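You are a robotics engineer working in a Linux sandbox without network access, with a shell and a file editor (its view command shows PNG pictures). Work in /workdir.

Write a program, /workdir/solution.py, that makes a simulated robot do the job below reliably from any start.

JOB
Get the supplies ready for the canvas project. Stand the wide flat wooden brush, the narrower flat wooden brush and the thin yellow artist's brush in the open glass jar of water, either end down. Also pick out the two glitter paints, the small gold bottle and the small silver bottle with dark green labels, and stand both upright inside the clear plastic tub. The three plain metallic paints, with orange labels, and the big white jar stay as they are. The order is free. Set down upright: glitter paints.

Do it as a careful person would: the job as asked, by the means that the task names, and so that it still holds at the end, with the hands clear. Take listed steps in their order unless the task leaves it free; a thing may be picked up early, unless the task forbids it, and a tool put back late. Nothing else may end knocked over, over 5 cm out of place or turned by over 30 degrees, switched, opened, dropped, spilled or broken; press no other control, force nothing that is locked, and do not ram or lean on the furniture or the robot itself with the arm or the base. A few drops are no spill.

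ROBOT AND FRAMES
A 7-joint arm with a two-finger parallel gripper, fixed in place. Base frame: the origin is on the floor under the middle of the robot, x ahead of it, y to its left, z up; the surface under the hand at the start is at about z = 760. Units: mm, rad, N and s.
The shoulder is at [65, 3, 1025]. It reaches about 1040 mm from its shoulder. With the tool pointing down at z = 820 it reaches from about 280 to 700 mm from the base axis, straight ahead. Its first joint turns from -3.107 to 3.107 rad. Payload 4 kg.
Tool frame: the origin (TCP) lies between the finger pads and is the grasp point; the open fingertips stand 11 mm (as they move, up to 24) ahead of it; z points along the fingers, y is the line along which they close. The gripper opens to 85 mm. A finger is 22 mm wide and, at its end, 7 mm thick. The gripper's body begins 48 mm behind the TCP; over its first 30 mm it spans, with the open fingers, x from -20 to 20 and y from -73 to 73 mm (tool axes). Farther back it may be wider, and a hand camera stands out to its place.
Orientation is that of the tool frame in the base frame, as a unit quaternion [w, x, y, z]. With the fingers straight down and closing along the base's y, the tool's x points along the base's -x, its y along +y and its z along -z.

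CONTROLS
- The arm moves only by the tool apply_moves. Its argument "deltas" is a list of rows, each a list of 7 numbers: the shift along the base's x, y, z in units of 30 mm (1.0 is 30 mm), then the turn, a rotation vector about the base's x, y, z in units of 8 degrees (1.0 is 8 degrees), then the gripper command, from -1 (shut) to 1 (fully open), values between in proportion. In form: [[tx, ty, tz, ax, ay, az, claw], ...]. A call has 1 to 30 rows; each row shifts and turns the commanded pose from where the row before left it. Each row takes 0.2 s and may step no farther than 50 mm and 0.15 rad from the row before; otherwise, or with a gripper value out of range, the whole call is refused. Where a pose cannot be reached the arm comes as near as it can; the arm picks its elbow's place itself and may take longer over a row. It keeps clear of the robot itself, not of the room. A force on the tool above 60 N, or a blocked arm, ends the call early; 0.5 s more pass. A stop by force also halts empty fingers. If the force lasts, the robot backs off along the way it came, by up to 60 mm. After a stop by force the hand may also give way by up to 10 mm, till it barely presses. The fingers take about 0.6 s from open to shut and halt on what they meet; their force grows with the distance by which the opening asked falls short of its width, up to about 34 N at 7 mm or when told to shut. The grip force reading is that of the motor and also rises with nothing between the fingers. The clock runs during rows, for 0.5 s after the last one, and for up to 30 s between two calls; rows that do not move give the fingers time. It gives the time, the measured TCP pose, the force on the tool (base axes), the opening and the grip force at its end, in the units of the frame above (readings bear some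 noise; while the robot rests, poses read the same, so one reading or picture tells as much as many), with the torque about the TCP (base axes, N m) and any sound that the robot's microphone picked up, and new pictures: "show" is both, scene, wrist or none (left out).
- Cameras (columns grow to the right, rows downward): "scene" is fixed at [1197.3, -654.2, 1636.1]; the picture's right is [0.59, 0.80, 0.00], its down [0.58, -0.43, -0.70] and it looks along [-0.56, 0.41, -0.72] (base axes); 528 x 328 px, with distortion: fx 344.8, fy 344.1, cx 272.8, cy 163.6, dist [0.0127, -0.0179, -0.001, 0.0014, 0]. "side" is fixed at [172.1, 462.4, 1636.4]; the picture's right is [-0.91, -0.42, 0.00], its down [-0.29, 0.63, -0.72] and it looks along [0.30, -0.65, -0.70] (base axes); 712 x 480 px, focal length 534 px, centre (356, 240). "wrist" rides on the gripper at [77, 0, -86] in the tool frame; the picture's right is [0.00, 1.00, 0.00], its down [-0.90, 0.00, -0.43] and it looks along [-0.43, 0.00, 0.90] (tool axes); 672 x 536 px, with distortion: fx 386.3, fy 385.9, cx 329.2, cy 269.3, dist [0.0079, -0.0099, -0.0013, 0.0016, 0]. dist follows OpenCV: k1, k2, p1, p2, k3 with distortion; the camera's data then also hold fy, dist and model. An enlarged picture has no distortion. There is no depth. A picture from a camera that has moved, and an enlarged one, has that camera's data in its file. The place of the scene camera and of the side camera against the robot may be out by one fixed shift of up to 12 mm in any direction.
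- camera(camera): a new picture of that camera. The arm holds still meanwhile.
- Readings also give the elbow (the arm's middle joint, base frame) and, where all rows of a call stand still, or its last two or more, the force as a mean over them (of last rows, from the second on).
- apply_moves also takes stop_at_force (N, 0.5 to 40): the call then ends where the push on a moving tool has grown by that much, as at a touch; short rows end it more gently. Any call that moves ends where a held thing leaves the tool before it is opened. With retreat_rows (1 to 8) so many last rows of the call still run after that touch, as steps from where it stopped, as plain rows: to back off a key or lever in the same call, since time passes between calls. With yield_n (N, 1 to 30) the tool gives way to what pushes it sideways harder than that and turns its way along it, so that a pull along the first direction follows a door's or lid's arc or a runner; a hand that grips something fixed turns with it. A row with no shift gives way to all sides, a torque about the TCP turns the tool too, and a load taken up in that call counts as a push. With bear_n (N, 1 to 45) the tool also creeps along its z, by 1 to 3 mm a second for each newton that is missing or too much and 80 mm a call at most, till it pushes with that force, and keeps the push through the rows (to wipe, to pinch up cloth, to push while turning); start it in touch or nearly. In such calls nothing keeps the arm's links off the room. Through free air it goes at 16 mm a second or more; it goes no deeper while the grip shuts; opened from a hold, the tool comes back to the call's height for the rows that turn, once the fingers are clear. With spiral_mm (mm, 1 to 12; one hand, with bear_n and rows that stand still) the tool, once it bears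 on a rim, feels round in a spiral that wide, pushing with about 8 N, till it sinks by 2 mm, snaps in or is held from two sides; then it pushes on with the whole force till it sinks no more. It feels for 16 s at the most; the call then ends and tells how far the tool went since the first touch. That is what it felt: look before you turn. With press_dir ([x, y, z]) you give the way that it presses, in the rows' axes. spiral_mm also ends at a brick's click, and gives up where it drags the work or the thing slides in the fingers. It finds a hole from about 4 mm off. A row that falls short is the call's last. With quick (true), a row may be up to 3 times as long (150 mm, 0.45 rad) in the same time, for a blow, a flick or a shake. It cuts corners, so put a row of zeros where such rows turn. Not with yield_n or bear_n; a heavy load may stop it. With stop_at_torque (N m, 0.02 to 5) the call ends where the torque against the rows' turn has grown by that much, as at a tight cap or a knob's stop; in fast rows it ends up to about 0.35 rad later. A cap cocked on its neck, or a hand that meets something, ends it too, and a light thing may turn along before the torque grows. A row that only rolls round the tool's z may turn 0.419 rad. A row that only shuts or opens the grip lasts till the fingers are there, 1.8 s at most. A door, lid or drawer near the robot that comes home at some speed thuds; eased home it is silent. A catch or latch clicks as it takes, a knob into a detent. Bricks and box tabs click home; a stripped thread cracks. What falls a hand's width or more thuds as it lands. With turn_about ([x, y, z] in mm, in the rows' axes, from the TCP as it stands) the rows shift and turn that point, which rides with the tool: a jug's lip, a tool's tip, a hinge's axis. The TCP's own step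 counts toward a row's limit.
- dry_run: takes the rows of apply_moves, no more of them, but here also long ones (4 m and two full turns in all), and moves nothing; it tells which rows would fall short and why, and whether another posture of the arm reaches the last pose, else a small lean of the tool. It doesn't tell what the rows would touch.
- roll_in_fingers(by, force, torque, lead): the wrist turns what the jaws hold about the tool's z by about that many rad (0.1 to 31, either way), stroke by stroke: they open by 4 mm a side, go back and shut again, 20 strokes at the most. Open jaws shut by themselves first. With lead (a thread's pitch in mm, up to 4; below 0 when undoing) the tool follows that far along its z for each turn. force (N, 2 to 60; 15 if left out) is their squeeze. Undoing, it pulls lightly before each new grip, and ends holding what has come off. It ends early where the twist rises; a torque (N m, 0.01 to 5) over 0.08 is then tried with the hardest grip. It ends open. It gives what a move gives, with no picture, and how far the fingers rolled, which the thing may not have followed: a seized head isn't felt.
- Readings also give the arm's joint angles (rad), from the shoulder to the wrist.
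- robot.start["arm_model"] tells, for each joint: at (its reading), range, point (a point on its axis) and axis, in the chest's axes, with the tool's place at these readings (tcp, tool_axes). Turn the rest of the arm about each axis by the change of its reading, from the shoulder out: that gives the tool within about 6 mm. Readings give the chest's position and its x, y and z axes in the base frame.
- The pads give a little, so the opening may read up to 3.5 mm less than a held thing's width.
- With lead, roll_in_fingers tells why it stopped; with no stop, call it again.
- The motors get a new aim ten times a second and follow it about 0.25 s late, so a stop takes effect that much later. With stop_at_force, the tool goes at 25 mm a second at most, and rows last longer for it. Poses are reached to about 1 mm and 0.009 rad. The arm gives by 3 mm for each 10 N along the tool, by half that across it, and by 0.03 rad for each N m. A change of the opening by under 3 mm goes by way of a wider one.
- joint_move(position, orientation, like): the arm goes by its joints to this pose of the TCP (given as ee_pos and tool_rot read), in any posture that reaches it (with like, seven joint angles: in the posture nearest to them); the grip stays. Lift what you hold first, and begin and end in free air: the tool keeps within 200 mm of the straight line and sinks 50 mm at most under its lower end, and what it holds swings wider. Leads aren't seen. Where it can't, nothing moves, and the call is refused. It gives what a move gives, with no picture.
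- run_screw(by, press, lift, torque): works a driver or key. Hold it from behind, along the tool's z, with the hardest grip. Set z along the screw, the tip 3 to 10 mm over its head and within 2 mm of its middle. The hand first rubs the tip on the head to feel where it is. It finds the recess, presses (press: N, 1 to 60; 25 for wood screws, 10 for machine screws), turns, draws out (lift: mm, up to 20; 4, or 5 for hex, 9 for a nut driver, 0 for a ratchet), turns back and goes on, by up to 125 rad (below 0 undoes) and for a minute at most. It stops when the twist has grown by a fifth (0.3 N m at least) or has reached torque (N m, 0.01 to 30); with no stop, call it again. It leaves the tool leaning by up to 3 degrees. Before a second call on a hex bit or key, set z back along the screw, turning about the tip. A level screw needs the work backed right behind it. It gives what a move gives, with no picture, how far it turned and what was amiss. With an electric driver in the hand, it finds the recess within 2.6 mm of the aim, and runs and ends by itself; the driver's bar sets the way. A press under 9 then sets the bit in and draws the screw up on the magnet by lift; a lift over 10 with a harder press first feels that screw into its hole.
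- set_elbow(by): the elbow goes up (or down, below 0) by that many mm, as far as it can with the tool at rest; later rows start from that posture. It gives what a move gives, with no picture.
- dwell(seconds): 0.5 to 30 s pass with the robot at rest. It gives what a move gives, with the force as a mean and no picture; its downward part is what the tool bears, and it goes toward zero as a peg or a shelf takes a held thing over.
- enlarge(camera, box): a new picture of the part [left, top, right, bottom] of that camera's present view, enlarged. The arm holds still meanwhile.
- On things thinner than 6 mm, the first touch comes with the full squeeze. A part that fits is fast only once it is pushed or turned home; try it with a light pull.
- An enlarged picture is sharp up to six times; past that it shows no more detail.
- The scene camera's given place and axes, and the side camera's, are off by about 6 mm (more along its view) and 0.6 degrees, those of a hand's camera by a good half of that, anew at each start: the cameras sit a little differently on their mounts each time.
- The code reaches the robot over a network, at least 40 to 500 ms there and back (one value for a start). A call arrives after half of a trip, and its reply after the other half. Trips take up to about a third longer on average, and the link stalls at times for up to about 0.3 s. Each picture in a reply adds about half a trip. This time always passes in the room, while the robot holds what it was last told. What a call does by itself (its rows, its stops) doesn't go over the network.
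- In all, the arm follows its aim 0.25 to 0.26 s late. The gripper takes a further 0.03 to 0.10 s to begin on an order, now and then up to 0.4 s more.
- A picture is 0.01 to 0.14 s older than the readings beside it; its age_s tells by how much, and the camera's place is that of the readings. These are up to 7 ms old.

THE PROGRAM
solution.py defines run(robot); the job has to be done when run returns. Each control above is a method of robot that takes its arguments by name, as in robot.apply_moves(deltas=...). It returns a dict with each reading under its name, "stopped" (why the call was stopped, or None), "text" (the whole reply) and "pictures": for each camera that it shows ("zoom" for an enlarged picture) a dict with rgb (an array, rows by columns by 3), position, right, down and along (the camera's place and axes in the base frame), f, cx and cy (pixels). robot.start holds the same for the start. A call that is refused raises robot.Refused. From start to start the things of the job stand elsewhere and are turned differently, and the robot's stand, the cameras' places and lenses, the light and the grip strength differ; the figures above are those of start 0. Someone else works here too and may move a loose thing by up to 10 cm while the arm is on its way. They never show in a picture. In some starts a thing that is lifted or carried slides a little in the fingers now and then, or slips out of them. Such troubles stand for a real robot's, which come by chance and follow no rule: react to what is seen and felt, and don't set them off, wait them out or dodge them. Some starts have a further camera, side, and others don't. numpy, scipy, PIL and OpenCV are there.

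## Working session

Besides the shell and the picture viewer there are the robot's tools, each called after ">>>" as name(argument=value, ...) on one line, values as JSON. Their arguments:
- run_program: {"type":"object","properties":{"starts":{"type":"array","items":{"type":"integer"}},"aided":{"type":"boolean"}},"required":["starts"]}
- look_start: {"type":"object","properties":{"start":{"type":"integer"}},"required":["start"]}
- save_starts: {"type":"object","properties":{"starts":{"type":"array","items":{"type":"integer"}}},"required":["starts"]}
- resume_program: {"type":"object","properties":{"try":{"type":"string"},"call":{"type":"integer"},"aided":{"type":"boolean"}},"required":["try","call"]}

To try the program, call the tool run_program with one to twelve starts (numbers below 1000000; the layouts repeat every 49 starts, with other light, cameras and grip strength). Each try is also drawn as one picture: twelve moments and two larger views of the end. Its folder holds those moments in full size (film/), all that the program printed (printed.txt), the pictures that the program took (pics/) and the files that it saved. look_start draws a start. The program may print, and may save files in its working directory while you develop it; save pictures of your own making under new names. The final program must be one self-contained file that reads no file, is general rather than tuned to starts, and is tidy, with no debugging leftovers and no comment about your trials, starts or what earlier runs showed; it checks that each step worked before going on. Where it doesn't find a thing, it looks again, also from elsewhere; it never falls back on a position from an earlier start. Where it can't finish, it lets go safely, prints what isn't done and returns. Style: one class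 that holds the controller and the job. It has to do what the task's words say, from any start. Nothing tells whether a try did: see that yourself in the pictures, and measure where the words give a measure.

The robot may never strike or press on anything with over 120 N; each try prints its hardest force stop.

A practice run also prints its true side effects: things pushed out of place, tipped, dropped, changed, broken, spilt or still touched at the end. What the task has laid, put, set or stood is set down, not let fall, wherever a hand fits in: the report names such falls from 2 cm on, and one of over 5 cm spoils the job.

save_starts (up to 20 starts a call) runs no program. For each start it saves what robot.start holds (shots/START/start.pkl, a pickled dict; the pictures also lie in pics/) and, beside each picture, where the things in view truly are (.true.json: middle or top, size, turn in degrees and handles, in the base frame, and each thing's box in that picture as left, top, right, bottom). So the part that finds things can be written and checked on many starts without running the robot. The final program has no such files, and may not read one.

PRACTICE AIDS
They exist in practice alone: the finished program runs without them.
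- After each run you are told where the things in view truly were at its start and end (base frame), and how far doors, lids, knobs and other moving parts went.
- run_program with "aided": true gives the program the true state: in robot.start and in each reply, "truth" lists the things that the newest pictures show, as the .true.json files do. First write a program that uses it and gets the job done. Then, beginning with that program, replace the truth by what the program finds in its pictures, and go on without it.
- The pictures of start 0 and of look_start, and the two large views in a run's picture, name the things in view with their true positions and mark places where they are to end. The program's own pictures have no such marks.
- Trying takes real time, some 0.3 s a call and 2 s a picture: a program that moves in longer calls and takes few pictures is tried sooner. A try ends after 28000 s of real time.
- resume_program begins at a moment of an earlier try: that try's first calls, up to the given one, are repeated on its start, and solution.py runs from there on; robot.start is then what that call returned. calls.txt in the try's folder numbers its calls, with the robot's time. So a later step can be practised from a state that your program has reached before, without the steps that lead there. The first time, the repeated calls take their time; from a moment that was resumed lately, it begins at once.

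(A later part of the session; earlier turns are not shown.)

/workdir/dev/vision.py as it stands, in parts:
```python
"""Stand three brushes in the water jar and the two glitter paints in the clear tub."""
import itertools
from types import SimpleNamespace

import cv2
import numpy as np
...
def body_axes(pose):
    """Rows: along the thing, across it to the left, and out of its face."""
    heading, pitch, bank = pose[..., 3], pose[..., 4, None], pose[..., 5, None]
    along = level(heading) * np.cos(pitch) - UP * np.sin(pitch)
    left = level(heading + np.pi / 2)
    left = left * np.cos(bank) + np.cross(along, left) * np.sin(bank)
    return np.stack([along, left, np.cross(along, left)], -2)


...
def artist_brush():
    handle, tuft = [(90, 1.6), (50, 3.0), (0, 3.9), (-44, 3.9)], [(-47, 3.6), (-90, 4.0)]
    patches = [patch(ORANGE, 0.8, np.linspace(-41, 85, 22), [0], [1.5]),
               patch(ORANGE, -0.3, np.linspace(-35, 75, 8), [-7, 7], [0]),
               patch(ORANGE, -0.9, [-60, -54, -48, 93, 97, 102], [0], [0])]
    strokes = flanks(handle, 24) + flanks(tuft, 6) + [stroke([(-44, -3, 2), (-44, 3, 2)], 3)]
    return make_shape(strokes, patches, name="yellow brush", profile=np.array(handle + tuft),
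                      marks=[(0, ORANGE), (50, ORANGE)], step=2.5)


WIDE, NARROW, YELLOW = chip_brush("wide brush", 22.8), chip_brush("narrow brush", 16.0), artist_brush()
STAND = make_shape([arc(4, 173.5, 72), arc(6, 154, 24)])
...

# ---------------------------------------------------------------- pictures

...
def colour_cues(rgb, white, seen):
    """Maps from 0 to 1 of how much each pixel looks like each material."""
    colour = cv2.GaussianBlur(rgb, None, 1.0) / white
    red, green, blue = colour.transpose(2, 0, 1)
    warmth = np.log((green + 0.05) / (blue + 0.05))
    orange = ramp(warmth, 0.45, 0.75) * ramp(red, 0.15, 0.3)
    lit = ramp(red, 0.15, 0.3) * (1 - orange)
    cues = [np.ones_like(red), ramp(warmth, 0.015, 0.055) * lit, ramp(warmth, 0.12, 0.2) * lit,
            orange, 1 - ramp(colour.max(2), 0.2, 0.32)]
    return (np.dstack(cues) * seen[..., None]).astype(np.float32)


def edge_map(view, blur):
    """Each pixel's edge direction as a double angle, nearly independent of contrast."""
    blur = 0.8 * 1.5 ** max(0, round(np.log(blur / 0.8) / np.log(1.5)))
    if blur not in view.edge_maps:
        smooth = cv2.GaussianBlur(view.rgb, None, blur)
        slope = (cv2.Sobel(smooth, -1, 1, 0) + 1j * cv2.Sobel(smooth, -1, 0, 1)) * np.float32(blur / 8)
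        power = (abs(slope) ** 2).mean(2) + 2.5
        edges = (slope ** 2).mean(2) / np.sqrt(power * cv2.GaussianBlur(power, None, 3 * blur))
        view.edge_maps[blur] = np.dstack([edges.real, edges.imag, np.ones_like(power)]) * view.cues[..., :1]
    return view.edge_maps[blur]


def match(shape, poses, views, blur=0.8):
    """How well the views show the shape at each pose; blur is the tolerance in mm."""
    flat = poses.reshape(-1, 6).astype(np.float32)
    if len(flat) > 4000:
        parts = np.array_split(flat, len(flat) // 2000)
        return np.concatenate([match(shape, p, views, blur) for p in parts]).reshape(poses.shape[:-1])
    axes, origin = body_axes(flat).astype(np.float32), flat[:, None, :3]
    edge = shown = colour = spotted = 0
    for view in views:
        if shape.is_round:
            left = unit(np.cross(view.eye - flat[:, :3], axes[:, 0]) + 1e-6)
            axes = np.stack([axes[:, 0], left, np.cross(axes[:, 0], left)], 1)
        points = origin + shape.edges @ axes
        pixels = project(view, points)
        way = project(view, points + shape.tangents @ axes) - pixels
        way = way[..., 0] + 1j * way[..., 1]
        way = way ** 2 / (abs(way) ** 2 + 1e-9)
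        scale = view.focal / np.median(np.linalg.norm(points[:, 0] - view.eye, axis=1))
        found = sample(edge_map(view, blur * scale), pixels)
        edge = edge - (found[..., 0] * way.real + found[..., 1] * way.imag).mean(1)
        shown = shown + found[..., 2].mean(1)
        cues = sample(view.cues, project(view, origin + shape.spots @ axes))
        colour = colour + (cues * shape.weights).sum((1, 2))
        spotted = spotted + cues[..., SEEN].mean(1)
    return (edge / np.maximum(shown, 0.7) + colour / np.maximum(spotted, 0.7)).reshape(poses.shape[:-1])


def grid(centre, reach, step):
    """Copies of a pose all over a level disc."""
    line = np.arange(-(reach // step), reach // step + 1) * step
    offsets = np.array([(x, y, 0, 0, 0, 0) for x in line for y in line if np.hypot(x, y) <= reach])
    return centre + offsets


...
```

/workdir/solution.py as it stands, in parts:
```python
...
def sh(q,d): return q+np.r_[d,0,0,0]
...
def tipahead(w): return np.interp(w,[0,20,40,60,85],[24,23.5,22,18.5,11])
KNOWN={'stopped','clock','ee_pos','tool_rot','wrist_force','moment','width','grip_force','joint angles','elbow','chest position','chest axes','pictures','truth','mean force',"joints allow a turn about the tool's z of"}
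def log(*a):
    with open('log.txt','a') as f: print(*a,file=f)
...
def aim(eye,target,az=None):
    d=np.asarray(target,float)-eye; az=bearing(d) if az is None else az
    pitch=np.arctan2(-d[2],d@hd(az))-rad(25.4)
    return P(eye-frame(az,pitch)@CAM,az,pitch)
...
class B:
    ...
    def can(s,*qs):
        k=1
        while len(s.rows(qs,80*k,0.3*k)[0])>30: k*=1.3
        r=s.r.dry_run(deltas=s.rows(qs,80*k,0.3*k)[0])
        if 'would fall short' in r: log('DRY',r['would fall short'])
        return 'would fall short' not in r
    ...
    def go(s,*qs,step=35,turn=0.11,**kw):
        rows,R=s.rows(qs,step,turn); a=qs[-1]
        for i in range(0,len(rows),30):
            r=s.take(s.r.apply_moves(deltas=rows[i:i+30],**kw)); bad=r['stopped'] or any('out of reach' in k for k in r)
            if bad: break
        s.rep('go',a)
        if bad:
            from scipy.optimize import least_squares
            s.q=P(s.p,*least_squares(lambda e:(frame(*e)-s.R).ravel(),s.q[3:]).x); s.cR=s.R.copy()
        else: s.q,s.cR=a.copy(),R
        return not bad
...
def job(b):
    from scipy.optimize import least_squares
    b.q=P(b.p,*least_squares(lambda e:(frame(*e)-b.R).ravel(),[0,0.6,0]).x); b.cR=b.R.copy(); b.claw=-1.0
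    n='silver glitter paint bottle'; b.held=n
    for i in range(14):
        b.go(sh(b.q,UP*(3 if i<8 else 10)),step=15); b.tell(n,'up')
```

View /workdir/dev/a.png

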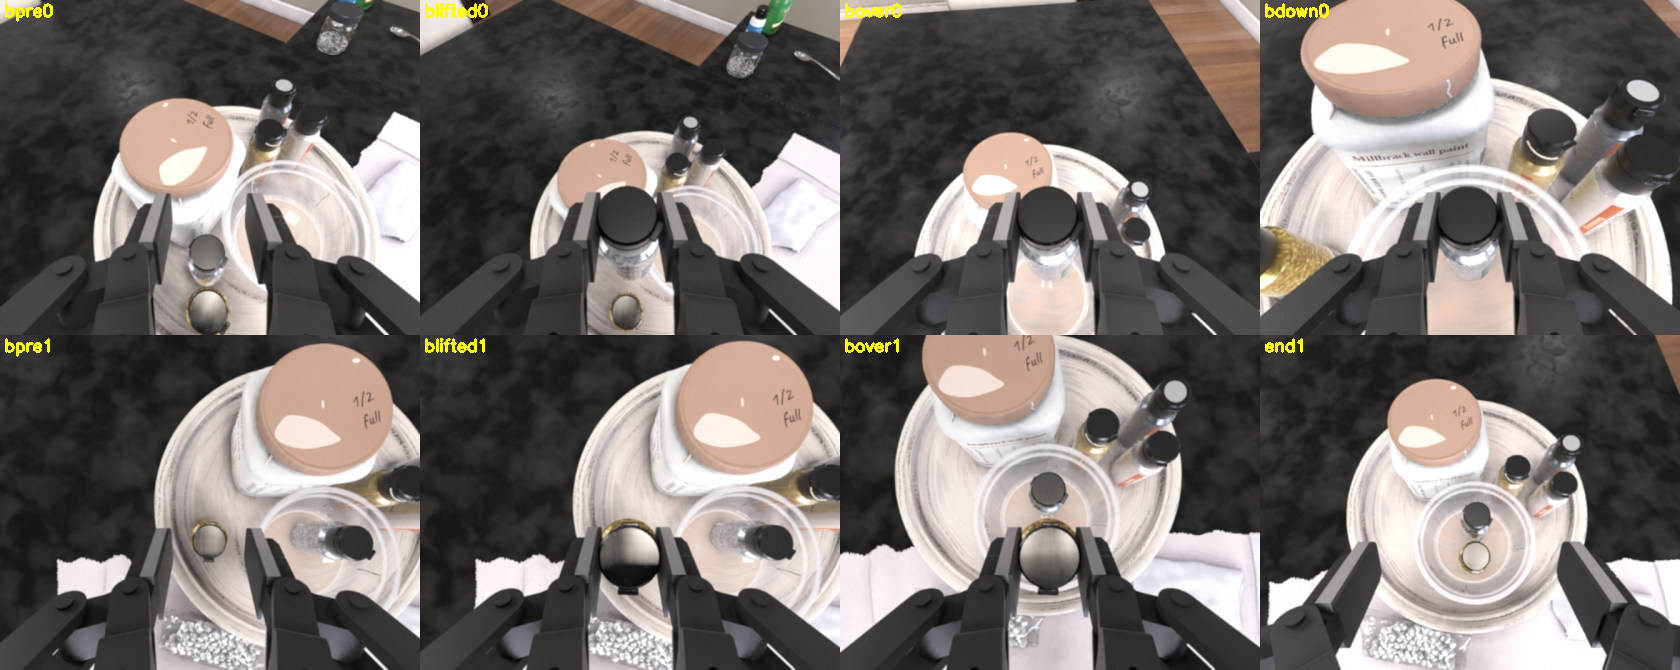

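```bash
cd /workdir/dev; cp vision.py vision_old.py; cat > final.py <<'E'
"""Stand three brushes in the water jar and the two glitter paints in the clear tub.

Things are found by fitting their outlines and colours to pictures of the hand camera.
Lengths are in mm, angles in rad.
"""
import itertools
from types import SimpleNamespace

import cv2
import numpy as np
from scipy.optimize import least_squares
from scipy.spatial.transform import Rotation

rad = np.radians
UP = np.array([0.0, 0.0, 1.0])
UPRIGHT = -np.pi / 2
TABLE, STAND_FLOOR, TUB_FLOOR, JAR_FLOOR = 760.0, 821.0, 825.0, 765.0
CRUISE = 1080.0
SHOULDER = np.array([62.0, 0.0, 1025.0])
TOOL = np.diag([1.0, -1.0, -1.0])
LENS, LENS_TILT = np.array([77.0, 0.0, 86.0]), rad(25.4)
SEEN, WOOD, BRISTLE, ORANGE, BLACK, PALE = range(6)


# ---------------------------------------------------------------- geometry
# A pose is [x, y, z, heading, pitch, bank]; a positive pitch points down.
# A thing points from its foot to its top. The hand points from its fingers to its camera's
# side, so its fingers point straight down at pitch 0.

def unit(v):
    return v / np.linalg.norm(v, axis=-1, keepdims=True)


def level(heading):
    return np.stack([np.cos(heading), np.sin(heading), np.zeros_like(heading)], -1)


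def bearing(v):
    return np.arctan2(v[..., 1], v[..., 0])


def apart(a, b):
    return np.hypot(a[..., 0] - b[..., 0], a[..., 1] - b[..., 1])


def combinations(*ranges):
    return np.array(list(itertools.product(*ranges)), float)


def make_pose(place, height, heading=0.0, pitch=UPRIGHT):
    return np.array([place[0], place[1], height, heading, pitch, 0.0])


def shifted(pose, shift):
    return pose + np.r_[shift, 0, 0, 0]


def raised(pose, height):
    return shifted(pose, UP * max(0, height - pose[2]))


def is_upright(pose):
    return pose[4] < rad(-70)


def body_axes(pose):
    """Rows: along the thing, across it to the left, and out of its face."""
    heading, pitch, bank = pose[..., 3], pose[..., 4, None], pose[..., 5, None]
    along = level(heading) * np.cos(pitch) - UP * np.sin(pitch)
    left = level(heading + np.pi / 2)
    left = left * np.cos(bank) + np.cross(along, left) * np.sin(bank)
    return np.stack([along, left, np.cross(along, left)], -2)


def pose_from(place, axes):
    angles = [bearing(axes[..., 0, :]), -np.arcsin(np.clip(axes[..., 0, 2], -1, 1)),
              np.arctan2(axes[..., 1, 2], axes[..., 2, 2])]
    return np.concatenate([place, np.stack(angles, -1)], -1)


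def grid(centre, reach, step):
    """Copies of a pose all over a level disc."""
    line = np.arange(-(reach // step), reach // step + 1) * step
    offsets = combinations(line, line, [0], [0], [0], [0])
    return centre + offsets[np.hypot(offsets[:, 0], offsets[:, 1]) <= reach]


# ---------------------------------------------------------------- arm and hand
# A hold is [how far above its middle a thing is gripped, how far the fingers lean to its top,
# how far its axis lies ahead of the tool's origin].

def pose_in_hand(hold):
    offset, lean, ahead = np.moveaxis(hold, -1, 0)
    zero = np.zeros_like(lean)
    return np.stack([-offset * np.cos(lean), zero, -offset * np.sin(lean) - ahead, zero, -lean, zero], -1)


def hand_for(pose, hold):
    """Where the hand is when a thing in this hold has this pose."""
    inner = pose_in_hand(hold)
    axes = body_axes(inner).swapaxes(-1, -2) @ body_axes(pose)
    return pose_from(pose[..., :3] - (inner[..., None, :3] @ axes)[..., 0, :], axes)


def wrist_turn(hand):
    """The hand's heading against its bearing, within the span that the wrist can sweep."""
    return (hand[3] - bearing(hand) + rad(205)) % (2 * np.pi) - rad(205)


def ease(hands):
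    """Above 0 where the elbow and the wrist stay clear of their ends."""
    upper_arm, forearm, wrist_to_tool = 421, 314, 309.5
    face = body_axes(hands)[..., 2, :]
    wrist = hands[..., :3] + wrist_to_tool * face - SHOULDER
    span, line = np.linalg.norm(wrist, axis=-1), unit(wrist)
    rise = np.arccos(np.clip((upper_arm ** 2 + span ** 2 - forearm ** 2) / (2 * upper_arm * span), -1, 1))
    elbow = upper_arm * (np.cos(rise)[..., None] * line + np.sin(rise)[..., None] * unit(UP - line * line[..., 2:]))
    bend = np.arccos(np.clip((unit(elbow - wrist) * face).sum(-1), -1, 1))
    return np.min([1.88 - bend, (715 - span) / 100, (span - 300) / 150], 0)


def finger_tip(width):
    return np.interp(width, [0, 20, 40, 60, 85], [24, 23.5, 22, 18.5, 11])


def hand_blocks(width):
    """The hand's left half as boxes: five for the finger, then palm, wrist and camera."""
    tip, y = finger_tip(width), width / 2
    return np.array([[(-11, 11), (y, y + 7), (-tip, 38 - tip)],
                     [(-7, 7), (y + 7, y + 13), (12 - tip, 38 - tip)],
                     [(-19, 19), (y + 4, y + 19), (38 - tip, 66 - tip)],
                     [(-13, 13), (y + 19, y + 34), (37 - tip, 66 - tip)],
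                     [(-13, 13), (y + 30, y / 2 + 55), (52 - tip, 75)],
                     [(-20, 20), (0, 45), (48, 78)],
                     [(-42, 42), (0, 42), (78, 310)],
                     [(0, 92), (0, 46), (84, 150)]], np.float32)


def clearance(hands, width, points):
    """The gap between the points and the hand, with the space between its fingers, at each pose."""
    blocks = hand_blocks(width)
    points = points[points[:, 2] > hands[:, 2].min() - 60].astype(np.float32)
    gaps = []
    for hand in hands.astype(np.float32):
        x, y, z = body_axes(hand).astype(np.float32) @ (points - hand[:3]).T
        gaps.append(min(np.max([back - x, x - front, abs(y) - side, low - z, z - high], 0).min(initial=50)
                        for (back, front), (_, side), (low, high) in blocks))
    return np.array(gaps)


def lowest_point(hands, width):
    corners = np.concatenate([combinations(x, [-y[1], y[1]], z) for x, y, z in hand_blocks(width)])
    return hands[:, 2] + (body_axes(hands)[..., 2] @ corners.T).min(1)


# ---------------------------------------------------------------- shapes
# A shape holds edge points with their tangents, spots with weights on the colour cues, and
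# a profile of (place along it, half width). A round shape always turns its face to the camera.

def stroke(corners, count):
    corners = np.array(corners, float)
    run = np.r_[0, np.cumsum(np.linalg.norm(np.diff(corners, axis=0), axis=1))]

    def trace(distances):
        return np.column_stack([np.interp(distances, run, column) for column in corners.T])

    at = (np.arange(count) + 0.5) / count * run[-1]
    return trace(at), trace(at + 0.5) - trace(at - 0.5)


def ring(height, radius, count, span=180):
    angles = rad(np.linspace(-span, span, 91))
    return stroke([(height, radius * np.sin(a), radius * np.cos(a)) for a in angles], count)


def flanks(profile, count, height=0):
    return [stroke([(s, side * w, height) for s, w in profile], count) for side in (1, -1)]


def patch(cue, weight, *ranges):
    spots = combinations(*ranges)
    return spots, np.tile(np.eye(6)[cue] * weight / len(spots), (len(spots), 1))


def make_shape(name, strokes, patches=(), is_round=True, **facts):
    edges, tangents = map(np.concatenate, zip(*strokes))
    spots, weights = map(np.concatenate, zip(*patches or [patch(SEEN, 0, [0], [0], [0])]))
    return SimpleNamespace(name=name, edges=edges, tangents=tangents, spots=spots, weights=weights,
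                           is_round=is_round, **facts)


BRUSH_RESTS = [(767, 0), (786, 13), (804, 26), (800, -26), (828, 0)]


def flat_brush(name, head, seat):
    """A wooden brush whose head is 2 * head wide; its foot is to stand seat mm off the jar's middle."""
    handle = [(97, 0), (96.5, 2.5), (95, 5.5), (91, 8.2), (84, 9.8), (64, 10.8), (44, 10.3), (24, 8.8),
              (4, 7.8), (-6, 8.8), (-14, 5.5 + 0.31 * head), (-24, head - 0.6), (-32, head - 0.4)]
    tuft = [(-32, head), (-63, head), (-97, head + 0.7)]
    bands = [stroke([(s, -head, 3), (s, head, 3)], 8) for s in (-32, -63)]
    across = np.linspace(-head + 3, head - 3, 4)
    patches = [patch(WOOD, 0.4, np.linspace(-20, 80, 9), [-5, 5], [3]),
               patch(WOOD, -0.25, [-41, -54], across, [3]),
               patch(BRISTLE, 0.35, [-71, -87], across, [3]),
               patch(BRISTLE, -0.2, [-71, -87], [-head - 4, head + 4], [0]),
               patch(WOOD, -0.15, [0, 20, 40], [-13.5, 13.5], [0])]
    return make_shape(name, flanks(handle, 30, 2) + flanks(tuft, 14, 2) + bands, patches, False,
                      profile=handle + tuft, half=97, rests=BRUSH_RESTS, step=4.5, seat=seat,
                      marks=[(0, WOOD), (-80, BRISTLE), (65, WOOD)], grip=21, openings=(32, 28))


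def artist_brush():
    handle, tuft = [(90, 1.6), (50, 3.0), (0, 3.9), (-44, 3.9)], [(-47, 3.6), (-90, 4.0)]
    strokes = flanks(handle, 24) + flanks(tuft, 6) + [stroke([(-44, -3, 2), (-44, 3, 2)], 3)]
    patches = [patch(ORANGE, 0.8, np.linspace(-41, 85, 22), [0], [1.5]),
               patch(ORANGE, -0.3, np.linspace(-35, 75, 8), [-7, 7], [0]),
               patch(ORANGE, -0.9, [-60, -54, -48, 93, 97, 102], [0], [0])]
    return make_shape("yellow brush", strokes, patches, profile=handle + tuft, half=90, rests=BRUSH_RESTS,
                      step=2.5, seat=24, marks=[(0, ORANGE), (50, ORANGE)], grip=6, openings=(22, 15))


BRUSHES = [flat_brush("wide brush", 22.8, 12), flat_brush("narrow brush", 16.0, 20), artist_brush()]
BOTTLE = make_shape("glitter paint",
                    [ring(50, 13.7, 20), ring(29, 13.5, 6, 60), ring(-50, 17, 6, 60)]
                    + flanks([(31, 14), (48, 14)], 3) + flanks([(-45, 17.5), (20, 17.5)], 8),
                    [patch(BLACK, 0.6, [34, 39, 44], [-6, 0, 6], [13]),
                     patch(BLACK, -0.6, [6, 13, 20], [-7, 0, 7], [16.5])],
                    profile=[(-50, 17.5), (22, 17.5), (29, 14), (50, 14), (50, 0)], half=50, step=5,
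                    rests=[(778, 0), (838, 0), (850, -15), (860, -35)], marks=[(0, PALE), (40, BLACK), (-35, PALE)])
CAP = make_shape("cap", [ring(50, 13.7, 24), ring(29, 13.7, 8, 70), ring(18, 17.5, 8, 80)],
                 [patch(BLACK, 0.5, [35, 40, 45], [-6, 0, 6], [13]), patch(BLACK, 0.3, [50], [-10, 10], [-5, 5]),
                  patch(BLACK, -0.4, [10, 18], [-7, 0, 7], [16.5])])
STAND = make_shape("stand", [ring(4, 173.5, 72), ring(6, 154, 24)], profile=[(6, 158), (7, 174), (-60, 174)])
JAR = make_shape("water jar", [ring(113, 39, 32), ring(90, 43, 24), ring(57, 42.5, 20), ring(10, 44.5, 20)],
                 profile=[(0, 45), (115, 45), (195, 80)])
TUB = make_shape("tub", [ring(65, 69.5, 32), ring(65, 64.5, 32), ring(53, 61, 24), ring(6, 54, 16), ring(2, 49, 16)],
                 profile=[(4, 51), (66, 64), (66, 70), (50, 70), (0, 58)])
WHITE_JAR = make_shape("white jar", [ring(130, 47, 48), ring(111, 48, 12, 70)],
                       [patch(WOOD, 0.3, [130], [-25, 0, 25], [-25, 0, 25])],
                       profile=[(0, 61), (103, 61), (112, 49), (132, 49), (132, 0)])


def surface(shape, pose):
    """Points all over a thing, some 5 mm apart."""
    profile = np.array(shape.profile)
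    along, width = stroke(profile, int(np.linalg.norm(np.diff(profile, axis=0), axis=1).sum() / 4))[0].T
    angles = np.linspace(0, 2 * np.pi, 4 * int(2 + width.max() / 3.5), endpoint=False)[:, None]
    depth = width if shape.is_round else 3
    points = np.stack(np.broadcast_arrays(along, width * np.cos(angles), depth * np.sin(angles)), -1)
    return pose[:3] + points.reshape(-1, 3) @ body_axes(pose)


# ---------------------------------------------------------------- pictures

def camera_axes(picture):
    return np.array([picture["right"], picture["down"], picture["along"]], float)


def lens_matrix(picture):
    return np.array([[picture["f"], 0, picture["cx"]], [0, picture.get("fy", picture["f"]), picture["cy"]], [0, 0, 1]])


def distortion(picture):
    return np.array(picture.get("dist", np.zeros(5)), float)


def mounted(shot, mount):
    """The camera's place and axes for a picture, corrected by the error of its mount."""
    hand = body_axes(shot["hand"])
    turn = Rotation.from_rotvec(mount[3:] @ hand / 500).as_matrix()
    return shot["position"] + mount[:3] @ hand, camera_axes(shot) @ turn.T


def fit_mount(shots):
    """The error of the camera's mount that makes the rays to common features meet."""
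    features = []
    for shot in shots:
        grey = cv2.cvtColor(shot["rgb"], cv2.COLOR_RGB2GRAY)
        beside_fingers = np.full_like(grey, 255)
        beside_fingers[320:, :230] = beside_fingers[320:, 430:] = 0
        keys, looks = cv2.SIFT_create(1500, contrastThreshold=0.02).detectAndCompute(grey, beside_fingers)
        if len(keys) > 10:
            rays = cv2.undistortPoints(np.array([[k.pt] for k in keys]), lens_matrix(shot), distortion(shot))
            features.append((shot, unit(np.c_[rays[:, 0], np.ones(len(keys))]), looks))
    pairs = []
    for (one, rays, looks), (two, other_rays, other_looks) in itertools.combinations(features, 2):
        sure = [a for a, b in cv2.BFMatcher().knnMatch(looks, other_looks, 2) if a.distance < 0.7 * b.distance]
        pairs.append((one, rays[[m.queryIdx for m in sure]], two, other_rays[[m.trainIdx for m in sure]]))

    def misses(mount):
        pixels = [0.15 * mount]
        for one, rays, two, other_rays in pairs:
            (eye, axes), (other_eye, other_axes) = mounted(one, mount), mounted(two, mount)
            a, b, base = rays @ axes, other_rays @ other_axes, other_eye - eye
            spread = np.hypot(np.linalg.norm(np.cross(a, base), axis=1), np.linalg.norm(np.cross(b, base), axis=1))
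            pixels.append(np.cross(a, b) @ base / (spread + 1e-6) * one["f"])
        return np.concatenate(pixels)

    mount = np.zeros(6)
    for scale in (3, 1, 0.4):
        mount = least_squares(misses, mount, loss="cauchy", f_scale=scale).x
    return mount


def cloth_white(rgb):
    pixels = rgb.reshape(-1, 3).astype(np.float32)
    grey = pixels.mean(1)
    cloth = (grey > 0.7 * np.percentile(grey, 97)) & (pixels.max(1) < 253) & (np.ptp(pixels, axis=1) < 0.3 * grey)
    return np.median(pixels[cloth] if cloth.any() else pixels, 0)


def project(view, points):
    seen = (points - view.eye) @ view.matrix.T
    return seen[..., :2] / np.maximum(seen[..., 2:], 1)


def sample(image, pixels):
    flat = pixels.reshape(-1, 2).astype(np.float32)
    sheet = np.pad(flat, ((0, 1024 - len(flat) % 1024), (0, 0))).reshape(-1, 1024, 2)
    values = cv2.remap(image, sheet, None, cv2.INTER_LINEAR)
    return values.reshape(-1, image.shape[2])[:len(flat)].reshape(*pixels.shape[:-1], image.shape[2])


def ramp(value, low, high):
    return np.clip((value - low) / (high - low), 0, 1)


def colour_cues(colour):
    """Maps from 0 to 1 of how much each pixel looks like each material."""
    red, green, blue = cv2.GaussianBlur(colour, None, 1.0).transpose(2, 0, 1)
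    warmth = np.log((green + 0.05) / (blue + 0.05))
    orange = ramp(warmth, 0.45, 0.75) * ramp(red, 0.15, 0.3)
    lit = ramp(red, 0.15, 0.3) * (1 - orange)
    pale = ramp(np.max([red, green, blue], 0), 0.2, 0.32)
    return np.dstack([np.ones_like(red), ramp(warmth, 0.015, 0.055) * lit, ramp(warmth, 0.12, 0.2) * lit,
                      orange, 1 - pale, pale])


def make_view(shot, mount, white):
    """A picture made ready for fitting: undistorted, with the fingers left out."""
    rgb = cv2.undistort(shot["rgb"], lens_matrix(shot), distortion(shot)).astype(np.float32)
    eye, axes = mounted(shot, mount)
    view = SimpleNamespace(rgb=rgb, colour=rgb / white, eye=eye, matrix=lens_matrix(shot) @ axes,
                           focal=shot["f"], edge_maps={})
    seen = np.pad(np.ones(np.subtract(rgb.shape[:2], 6), np.uint8), 3)
    for block, side in itertools.product(hand_blocks(shot["width"])[:6], (1, -1)):
        corners = shot["hand"][:3] + combinations(*block) * [1, side, 1] @ body_axes(shot["hand"])
        hull = cv2.convexHull(np.int32(project(view, corners).round()))
        cv2.fillConvexPoly(seen, hull, 0)
        cv2.polylines(seen, [hull], True, 0, 5)
    view.cues = (colour_cues(view.colour) * seen[..., None]).astype(np.float32)
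    return view


def edge_map(view, blur):
    """Each pixel's edge direction as a double angle, nearly independent of contrast."""
    blur = 0.8 * 1.5 ** max(0, round(np.log(blur / 0.8) / np.log(1.5)))
    if blur not in view.edge_maps:
        smooth = cv2.GaussianBlur(view.rgb, None, blur)
        slope = (cv2.Sobel(smooth, -1, 1, 0) + 1j * cv2.Sobel(smooth, -1, 0, 1)) * np.float32(blur / 8)
        power = (abs(slope) ** 2).mean(2) + 2.5
        edges = (slope ** 2).mean(2) / np.sqrt(power * cv2.GaussianBlur(power, None, 3 * blur))
        view.edge_maps[blur] = np.dstack([edges.real, edges.imag, np.ones_like(power)]) * view.cues[..., :1]
    return view.edge_maps[blur]


def match(shape, poses, views, blur=0.8):
    """How well the views show the shape at each pose; blur is the tolerance in mm."""
    flat = poses.reshape(-1, 6).astype(np.float32)
    if len(flat) > 4000:
        parts = np.array_split(flat, len(flat) // 2000)
        return np.concatenate([match(shape, part, views, blur) for part in parts]).reshape(poses.shape[:-1])
    axes, origin = body_axes(flat).astype(np.float32), flat[:, None, :3]
    edge = shown = colour = spotted = 0
    for view in views:
        if shape.is_round:
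            left = unit(np.cross(view.eye - flat[:, :3], axes[:, 0]) + 1e-6)
            axes = np.stack([axes[:, 0], left, np.cross(axes[:, 0], left)], 1)
        points = origin + shape.edges @ axes
        pixels = project(view, points)
        way = project(view, points + shape.tangents @ axes) - pixels
        way = way[..., 0] + 1j * way[..., 1]
        way = way ** 2 / (abs(way) ** 2 + 1e-9)
        scale = view.focal / np.median(np.linalg.norm(points[:, 0] - view.eye, axis=1))
        found = sample(edge_map(view, blur * scale), pixels)
        edge = edge - (found[..., 0] * way.real + found[..., 1] * way.imag).mean(1)
        shown = shown + found[..., 2].mean(1)
        cues = sample(view.cues, project(view, origin + shape.spots @ axes))
        colour = colour + (cues * shape.weights).sum((1, 2))
        spotted = spotted + cues[..., SEEN].mean(1)
    return (edge / np.maximum(shown, 0.7) + colour / np.maximum(spotted, 0.7)).reshape(poses.shape[:-1])


def distinct(a, b, spacing):
    return apart(a, b) > spacing or np.cos(a[3] - b[3]) < 0.9


def climb(shape, views, poses, spread, rounds, blur):
    """Move each pose to the nearest best match. Gives (score, pose) pairs, the best first."""
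    rng = np.random.default_rng(0)
    for shrink in np.geomspace(1, 0.08, rounds):
        steps = rng.normal(size=(12 * np.count_nonzero(spread), 6)) * spread * shrink
        steps[0] = 0
        trials = poses[:, None] + steps
        scores = match(shape, trials, views, max(0.7, blur * shrink))
        poses = trials[np.arange(len(poses)), scores.argmax(1)]
    return sorted(zip(scores.max(1), poses), key=lambda pair: -pair[0])


def locate(shape, views, starts, count=6, spacing=15, spread=(3, 3, 0, 0, 0, 0), rounds=12):
    peaks = []
    for pose in starts[np.argsort(-match(shape, starts, views, 2.2))[:3000]]:
        if len(peaks) < count and all(distinct(pose, peak, spacing) for peak in peaks):
            peaks.append(pose)
    return climb(shape, views, np.array(peaks), np.array(spread), rounds, 2.2)


def locate_lying(shape, views, centre, reach):
    """Search a disc for a thing that lies or leans in one of its usual rests."""
    turns = np.arange(0, 2 * np.pi, 1.75 * shape.step / shape.half)[:, None] * np.eye(6)[3]
    starts = []
    for height, pitch in shape.rests:
        poses = grid(make_pose(centre, height, 0, rad(pitch)), reach, shape.step)
        for number, (offset, cue) in enumerate(shape.marks):
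            if number == 1:
                poses = (poses[:, None] + turns).reshape(-1, 6)
            points = poses[:, :3] + offset * body_axes(poses)[:, 0]
            cues = sum(sample(view.cues, project(view, points)) for view in views)
            poses = poses[cues[:, cue] > 0.4 * np.maximum(cues[:, SEEN], 1)]
        starts.extend(poses)
    if not starts:
        return []
    spread = np.array([3, 3, 4, 0.04, 0.06, 0 if shape.is_round else 0.1])
    rough = locate(shape, views, np.array(starts), 10, 10, spread, 16)
    return climb(shape, views, np.array([pose for _, pose in rough[:5]]), spread / 2, 20, 1.0)


def hidden(points, eye, columns):
    """Which points lie behind one of the upright columns (place, radius, top)."""
    ray, behind = eye - points, False
    for place, radius, top in columns:
        offset = place[:2] - points[..., :2]
        share = (offset * ray[..., :2]).sum(-1) / (ray[..., :2] ** 2).sum(-1)
        share = np.clip(share, 0, (top - points[..., 2]) / ray[..., 2])
        behind = behind | (np.linalg.norm(offset - share[..., None] * ray[..., :2], axis=-1) < radius)
    return behind


def read_label(bottle, views, columns):
    """How much an upright bottle sparkles, and how much green and orange label it shows."""
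    heights = bottle[2] + np.arange(19, -44, -0.75)
    sparkle, green_area, orange_area = 1e-3, 0, 0
    for view in views:
        angles = bearing(view.eye - bottle[:3]) + rad(np.linspace(-60, 60, 48))
        points = bottle[:3] * [1, 1, 0] + 17.3 * level(angles) + heights[:, None, None] * UP
        pixels = project(view, points)
        clear = ~hidden(points, view.eye, columns) & (sample(view.cues, pixels)[..., SEEN] > 0.9)
        wall = sample(view.colour, pixels)
        red, green, blue = np.log(cv2.GaussianBlur(wall, None, 1) + 0.03).transpose(2, 0, 1)
        orange_area = max(orange_area, (clear & (red - 1.5 * green + 0.5 * blue > 0.16) & (red > -1.4)).mean())
        green_area = max(green_area, (clear & (green - red > 0.14) & (green - blue > -0.05) & (green < -0.5)).mean())
        grain = np.log(wall.mean(2) + 0.05)
        for kernel in ((1, 9), (9, 1)):
            grain = grain - cv2.GaussianBlur(grain, kernel, 2)
        above_label = clear & (heights > bottle[2])[:, None]
        if above_label.sum() > 150:
            sparkle = max(sparkle, np.median(abs(grain[above_label])))
    return sparkle, ramp(green_area, 0.005, 0.03), ramp(orange_area, 0.005, 0.025)


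# ---------------------------------------------------------------- grasps

def best_grasp(poses, holds, demerits, openings, grip, obstacles, floor=None):
    """The reachable grasp with the most room. Without a floor, the fingertips may meet what lies below."""
    hands = hand_for(poses, holds)
    usable = (ease(hands) > 0) & (ease(shifted(hands, UP * 110)) > 0)
    if not usable.any():
        return SimpleNamespace(room=-np.inf, merit=-np.inf)
    hands, holds, demerits = hands[usable], holds[usable], demerits[usable]
    ways_out = np.tile(UP, (len(hands), 1)) if is_upright(poses[0]) else body_axes(hands)[:, 2]
    options = []
    for narrowing, opening in enumerate(openings):
        room = clearance(hands, opening, obstacles)
        if not is_upright(poses[0]):
            room = np.minimum(room, clearance(hands + np.pad(35 * ways_out, ((0, 0), (0, 3))), opening, obstacles))
        if floor is not None:
            room = np.minimum(room, 2 * (lowest_point(hands, opening) - floor))
        merit = np.minimum(room, 3) + 0.4 * np.minimum(room, 8) - demerits - 1.5 * narrowing
        i = merit.argmax()
        options.append(SimpleNamespace(hand=hands[i], hold=holds[i].copy(), way_out=ways_out[i], opening=opening,
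                                       grip=grip, room=room[i], merit=merit[i]))
    return max(options, key=lambda option: option.merit)


def brush_grasp(shape, pose, obstacles):
    """By the edges of the handle, so far up that the fingers stay outside the jar."""
    slides = np.array([0, -5, 5, 10])
    holds = combinations(shape.half / 2 + slides, [rad(6)], [finger_tip(shape.grip) - 11])
    return best_grasp(np.tile(pose, (len(holds), 1)), holds, 0.1 * abs(slides), shape.openings, shape.grip, obstacles)


def bottle_grasp(pose, obstacles):
    """An upright bottle by its cap, a lying one by its body and if possible from the cap's side."""
    if is_upright(pose):
        turn, lean, offset = combinations(rad(np.arange(-70, 71, 7)), rad(np.arange(25, 71, 5)), [39, 42]).T
        poses = np.array([make_pose(pose, pose[2], bearing(pose) + t) for t in turn])
        demerits = abs(turn) + 1.5 * abs(lean - rad(60)) + 0.4 * (offset - 39)
        return best_grasp(poses, np.c_[offset, lean, 0 * lean + 13], demerits, (38, 35), 29, obstacles)
    bank, lean, offset = combinations(rad(np.arange(-40, 41, 8)), rad(np.arange(-60, 61, 10)), [-12, 0, 12]).T
    demerits = 2 * abs(bank) + 0.05 * abs(offset - 12) + 3 * ((lean < rad(35)) | (offset < 12))
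    floor = pose[2] + (body_axes(pose)[0, 2] * offset).min() - 17.5
    return best_grasp(pose + bank[:, None] * np.eye(6)[5], np.c_[offset, lean, 0 * lean + 16], demerits,
                      (46, 42), 35, obstacles, floor)


class SupplyJob:
    """The controller and the job. A step that goes wrong raises RuntimeError and is tried afresh."""

    def __init__(self, robot):
        self.robot = robot
        self.read(robot.start)
        self.aim, self.opening = self.hand, 85.0
        self.mount, self.white = np.zeros(6), np.full(3, 200, np.float32)
        self.stand = self.jar = self.cloth = self.jar_heading = None
        self.held = self.let_go_at = None

    # ------------------------------------------------------------ moving

    def read(self, reply):
        w, x, y, z = reply["tool_rot"]
        axes = TOOL @ Rotation.from_quat([x, y, z, w]).as_matrix().T
        self.hand, self.width = pose_from(np.array(reply["ee_pos"], float), axes), reply["width"]

    def rows(self, targets, step):
        rows, last = [], self.aim
        for target in targets:
            shift = (target - last)[:3]
            turn = Rotation.from_matrix(body_axes(target).T @ body_axes(last)).as_rotvec()
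            count = int(max(np.linalg.norm(shift), 320 * np.linalg.norm(turn)) / step) + 1
            rows += [np.r_[shift / count / 30, turn / count / rad(8), self.opening / 42.5 - 1].tolist()] * count
            last = target
        return rows

    def can_go(self, *targets):
        return "would fall short" not in self.robot.dry_run(deltas=self.rows(targets, 120)[:30])

    def check_held(self):
        if self.held and self.width < 2.5:
            name, self.held, self.let_go_at = self.held.shape.name, None, self.hand
            raise RuntimeError(f"the {name} slipped out of the fingers")

    def move(self, targets, step, **options):
        """Go straight from target to target. Gives why the arm ended short of the last, or None."""
        rows = self.rows(targets, step)
        for first in range(0, len(rows), 30):
            reply = self.robot.apply_moves(deltas=rows[first:first + 30], **options)
            self.read(reply)
            halt = reply["stopped"] or next((key for key in reply if key.startswith("out of reach")), None)
            if halt:
                break
        self.aim = self.hand if halt else targets[-1]
        self.check_held()
        return halt

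    def go(self, *targets, step=35):
        halt = self.move(targets, step)
        if halt:
            raise RuntimeError(f"a move ended early ({halt})")

    def touch(self, *targets, step=3, force=2):
        """Go on until the hand, or what it holds, meets something. Tells whether it did."""
        halt = self.move(targets, step, stop_at_force=force)
        if halt and halt.startswith("out of reach"):
            raise RuntimeError("a place is out of reach")
        return bool(halt)

    def grip(self, opening):
        self.opening = float(opening)
        self.move([self.aim] * 2, 35)

    def swing(self, target):
        """Go by the joints to a posture with the elbow up and the wrist far from its ends."""
        side, turn = float(bearing(target)), float(wrist_turn(target))
        like = [side, 0.2, 0, 1.3, 0, 1.3, turn] if turn > -2.3 else [side - 0.3, 0.3, 0.4, 1.5, -0.2, 1.3, -2.6]
        x, y, z, w = Rotation.from_matrix((TOOL @ body_axes(target)).T).as_quat().tolist()
        reply = self.robot.joint_move(position=target[:3].tolist(), orientation=[w, x, y, z], like=like)
        self.read(reply)
        self.aim = self.hand if reply["stopped"] else target
        self.check_held()
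        if reply["stopped"]:
            raise RuntimeError(f"a move ended early ({reply['stopped']})")

    def rise(self, height):
        if self.aim[2] < height - 1:
            self.move([raised(self.aim, height)], 35)
        if self.hand[2] < min(height, 1020) - 10:
            raise RuntimeError("the hand can't rise clear")

    def fly(self, target, *then, height=CRUISE):
        """Go over everything to a pose, in a posture from which the poses after it can be reached."""
        if self.held:
            self.rise(height)
            ends = [np.r_[bearing(p), np.hypot(*p[:2]), p[2], wrist_turn(p), p[4:]]
                    for p in (self.aim, raised(target, height))]
            arc = [np.r_[radius * level(side)[:2], z, side + turn, pitch, bank]
                   for side, radius, z, turn, pitch, bank in np.linspace(*ends, 5)[1:]]
            if self.can_go(*arc, target, *then):
                return self.go(*arc, target)
        self.rise(CRUISE)
        self.swing(raised(target, CRUISE))
        if then and not self.can_go(target, *then):
            raise RuntimeError("a place is out of reach")
        return self.go(target)

    def pick(self, shape, pose, grasp, allowed_short):
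        """Close in along the grasp's way, shut the fingers and check what they hold."""
        near = shifted(grasp.hand, 30 * grasp.way_out)
        self.go(near, step=10)
        if self.touch(grasp.hand, force=3):
            self.go(shifted(self.aim, grasp.way_out), step=3)
        short = (self.hand - grasp.hand)[:3] @ grasp.way_out
        if short < allowed_short:
            self.grip(0)
            if abs(self.width - grasp.grip) < 4:
                hold = grasp.hold + [0, 0, max(0, short) * (not is_upright(pose))]
                self.held = SimpleNamespace(shape=shape, hold=hold, origin=pose)
                return self.go(shifted(self.aim, UP * 50), step=15)
            self.grip(grasp.opening)
        self.go(near, step=10)
        raise RuntimeError(f"the fingers missed the {shape.name}")

    def release(self, way_out, margin):
        self.held, self.let_go_at = None, self.hand
        self.grip(self.width + margin)
        self.go(shifted(self.aim, 70 * way_out), step=15)

    def set_aside(self):
        """Stand a bottle back where it stood; lay anything else on the free front of the cloth."""
        pose = self.held.origin
        if not is_upright(pose):
            places = [self.cloth - 125 * level(bearing(self.cloth)) + side * level(bearing(self.cloth) + np.pi / 2)
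                      for side in (0, -90, 90)]
            place = max(places, key=lambda p: min(apart(p, self.jar), 230))
            pose = make_pose(place, TABLE + (20 if self.held.shape is BOTTLE else 6), bearing(place) - np.pi / 2, 0)
        hand = hand_for(pose, self.held.hold)
        self.fly(shifted(hand, UP * 110), hand)
        if not self.touch(shifted(hand, UP * 30), step=8, force=4):
            self.touch(shifted(hand, UP * -12))
        self.release(UP, 10 if self.held.shape is BOTTLE else 24)

    # ------------------------------------------------------------ seeing

    def snap(self):
        self.move([self.aim] * 2, 35)
        return dict(self.robot.camera(camera="wrist")["pictures"]["wrist"], hand=self.hand, width=self.width)

    def zoom(self, shot, target, half):
        view = self.view(shot)
        centre = project(view, target)
        reach = np.array([1, 0.75]) * half * view.focal / np.linalg.norm(target - view.eye)
        box = np.clip(np.r_[centre - reach, centre + reach], 0, shot["rgb"].shape[1::-1] * 2)
        picture = self.robot.enlarge(camera="wrist", box=box.astype(int).tolist())["pictures"]["zoom"]
        return dict(picture, hand=self.hand, width=self.width)

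    def view(self, shot):
        return make_view(shot, self.mount, self.white)

    def look(self, target, back, side, height, turn=0.0, then=()):
        """Take a picture of the target from a place behind and beside it, or as near to that as is easy."""
        heading = bearing(target) + turn
        for shift in (0, -40, 40, -80, 80, -130, 130, -190, 190, -260):
            eye = (target * [1, 1, 0] + UP * height + shift * level(bearing(target))
                   - back * level(heading) + side * level(heading + np.pi / 2))
            pitch = np.arctan2(height - target[2], (target - eye) @ level(heading)) - LENS_TILT - np.pi / 2
            hand = make_pose(eye, height, heading, pitch)
            hand = shifted(hand, -LENS @ body_axes(hand))
            if min(ease(hand), ease(raised(hand, CRUISE))) > 0:
                break
        if not self.held and self.opening < 85:
            self.rise(CRUISE)
            self.grip(85)
        self.fly(hand, *then, height=1040)
        return self.snap()

    def scan(self, *shapes):
        """Sweep the table until the stand or the jar, or both, are seen. Gives their poses and the pictures."""
        shots = []
        for sides in ([0, -40, -80], [40, 80, -120], [-20, -60, 20]):
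            shots += [self.look(590 * level(rad(side)) + UP * TABLE, 140, 0, 1340) for side in sides]
            views, found = [self.view(shot) for shot in shots], []
            for shape in shapes:
                height, nearest, farthest = (STAND_FLOOR, 600, 1100) if shape is STAND else (TABLE, 220, 820)
                starts = grid(make_pose([0, 0], height), farthest, 7)
                starts = starts[(np.hypot(starts[:, 0], starts[:, 1]) > nearest) & (starts[:, 0] > -150)]
                found.append(locate(shape, views, starts, 10)[0])
            if all(score > 0.5 for score, _ in found):
                return [pose for _, pose in found], shots
        raise RuntimeError(" or ".join(f"the {shape.name}" for shape in shapes) + " can't be seen")

    def look_round_stand(self, zoomed=False):
        middle, shots, close_ups = self.stand[:3] + UP * 40, [], []
        for back, height, turn in ((205, 1130, 0.72), (85, 1170, 0), (205, 1130, -0.72)):
            shots.append(self.look(middle, back, 0, height, turn))
            if zoomed:
                close_ups.append(self.zoom(shots[-1], middle + UP * 10, 185))
        return shots, close_ups

    def look_down(self, place):
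        return [self.look(place[:3] * [1, 1, 0] + UP * 780, 15, side, 1115) for side in (80, -80)]

    def survey(self):
        """Find the stand and the jar, and learn how the camera sits and what white looks like."""
        (self.stand, self.jar), shots = self.scan(STAND, JAR)
        self.cloth = self.stand[:3] * [1, 1, 0] - 235 * level(bearing(self.stand)) + UP * 780
        shots = sorted(shots, key=lambda shot: apart(shot["hand"], self.cloth))[:2]
        shots += self.look_round_stand()[0] + [self.look(self.cloth, -130, 0, 1100, -np.pi)]
        shots += self.look_down(self.cloth)
        self.mount, self.white = fit_mount(shots), cloth_white(shots[-1]["rgb"])
        return True

    def search(self, shapes, place):
        """The things of these shapes that lie about a place, by name."""
        views = [self.view(shot) for shot in self.look_down(place)]
        fits = [(score, pose, shape) for shape in shapes for score, pose in locate_lying(shape, views, place, 210)]
        found = {}
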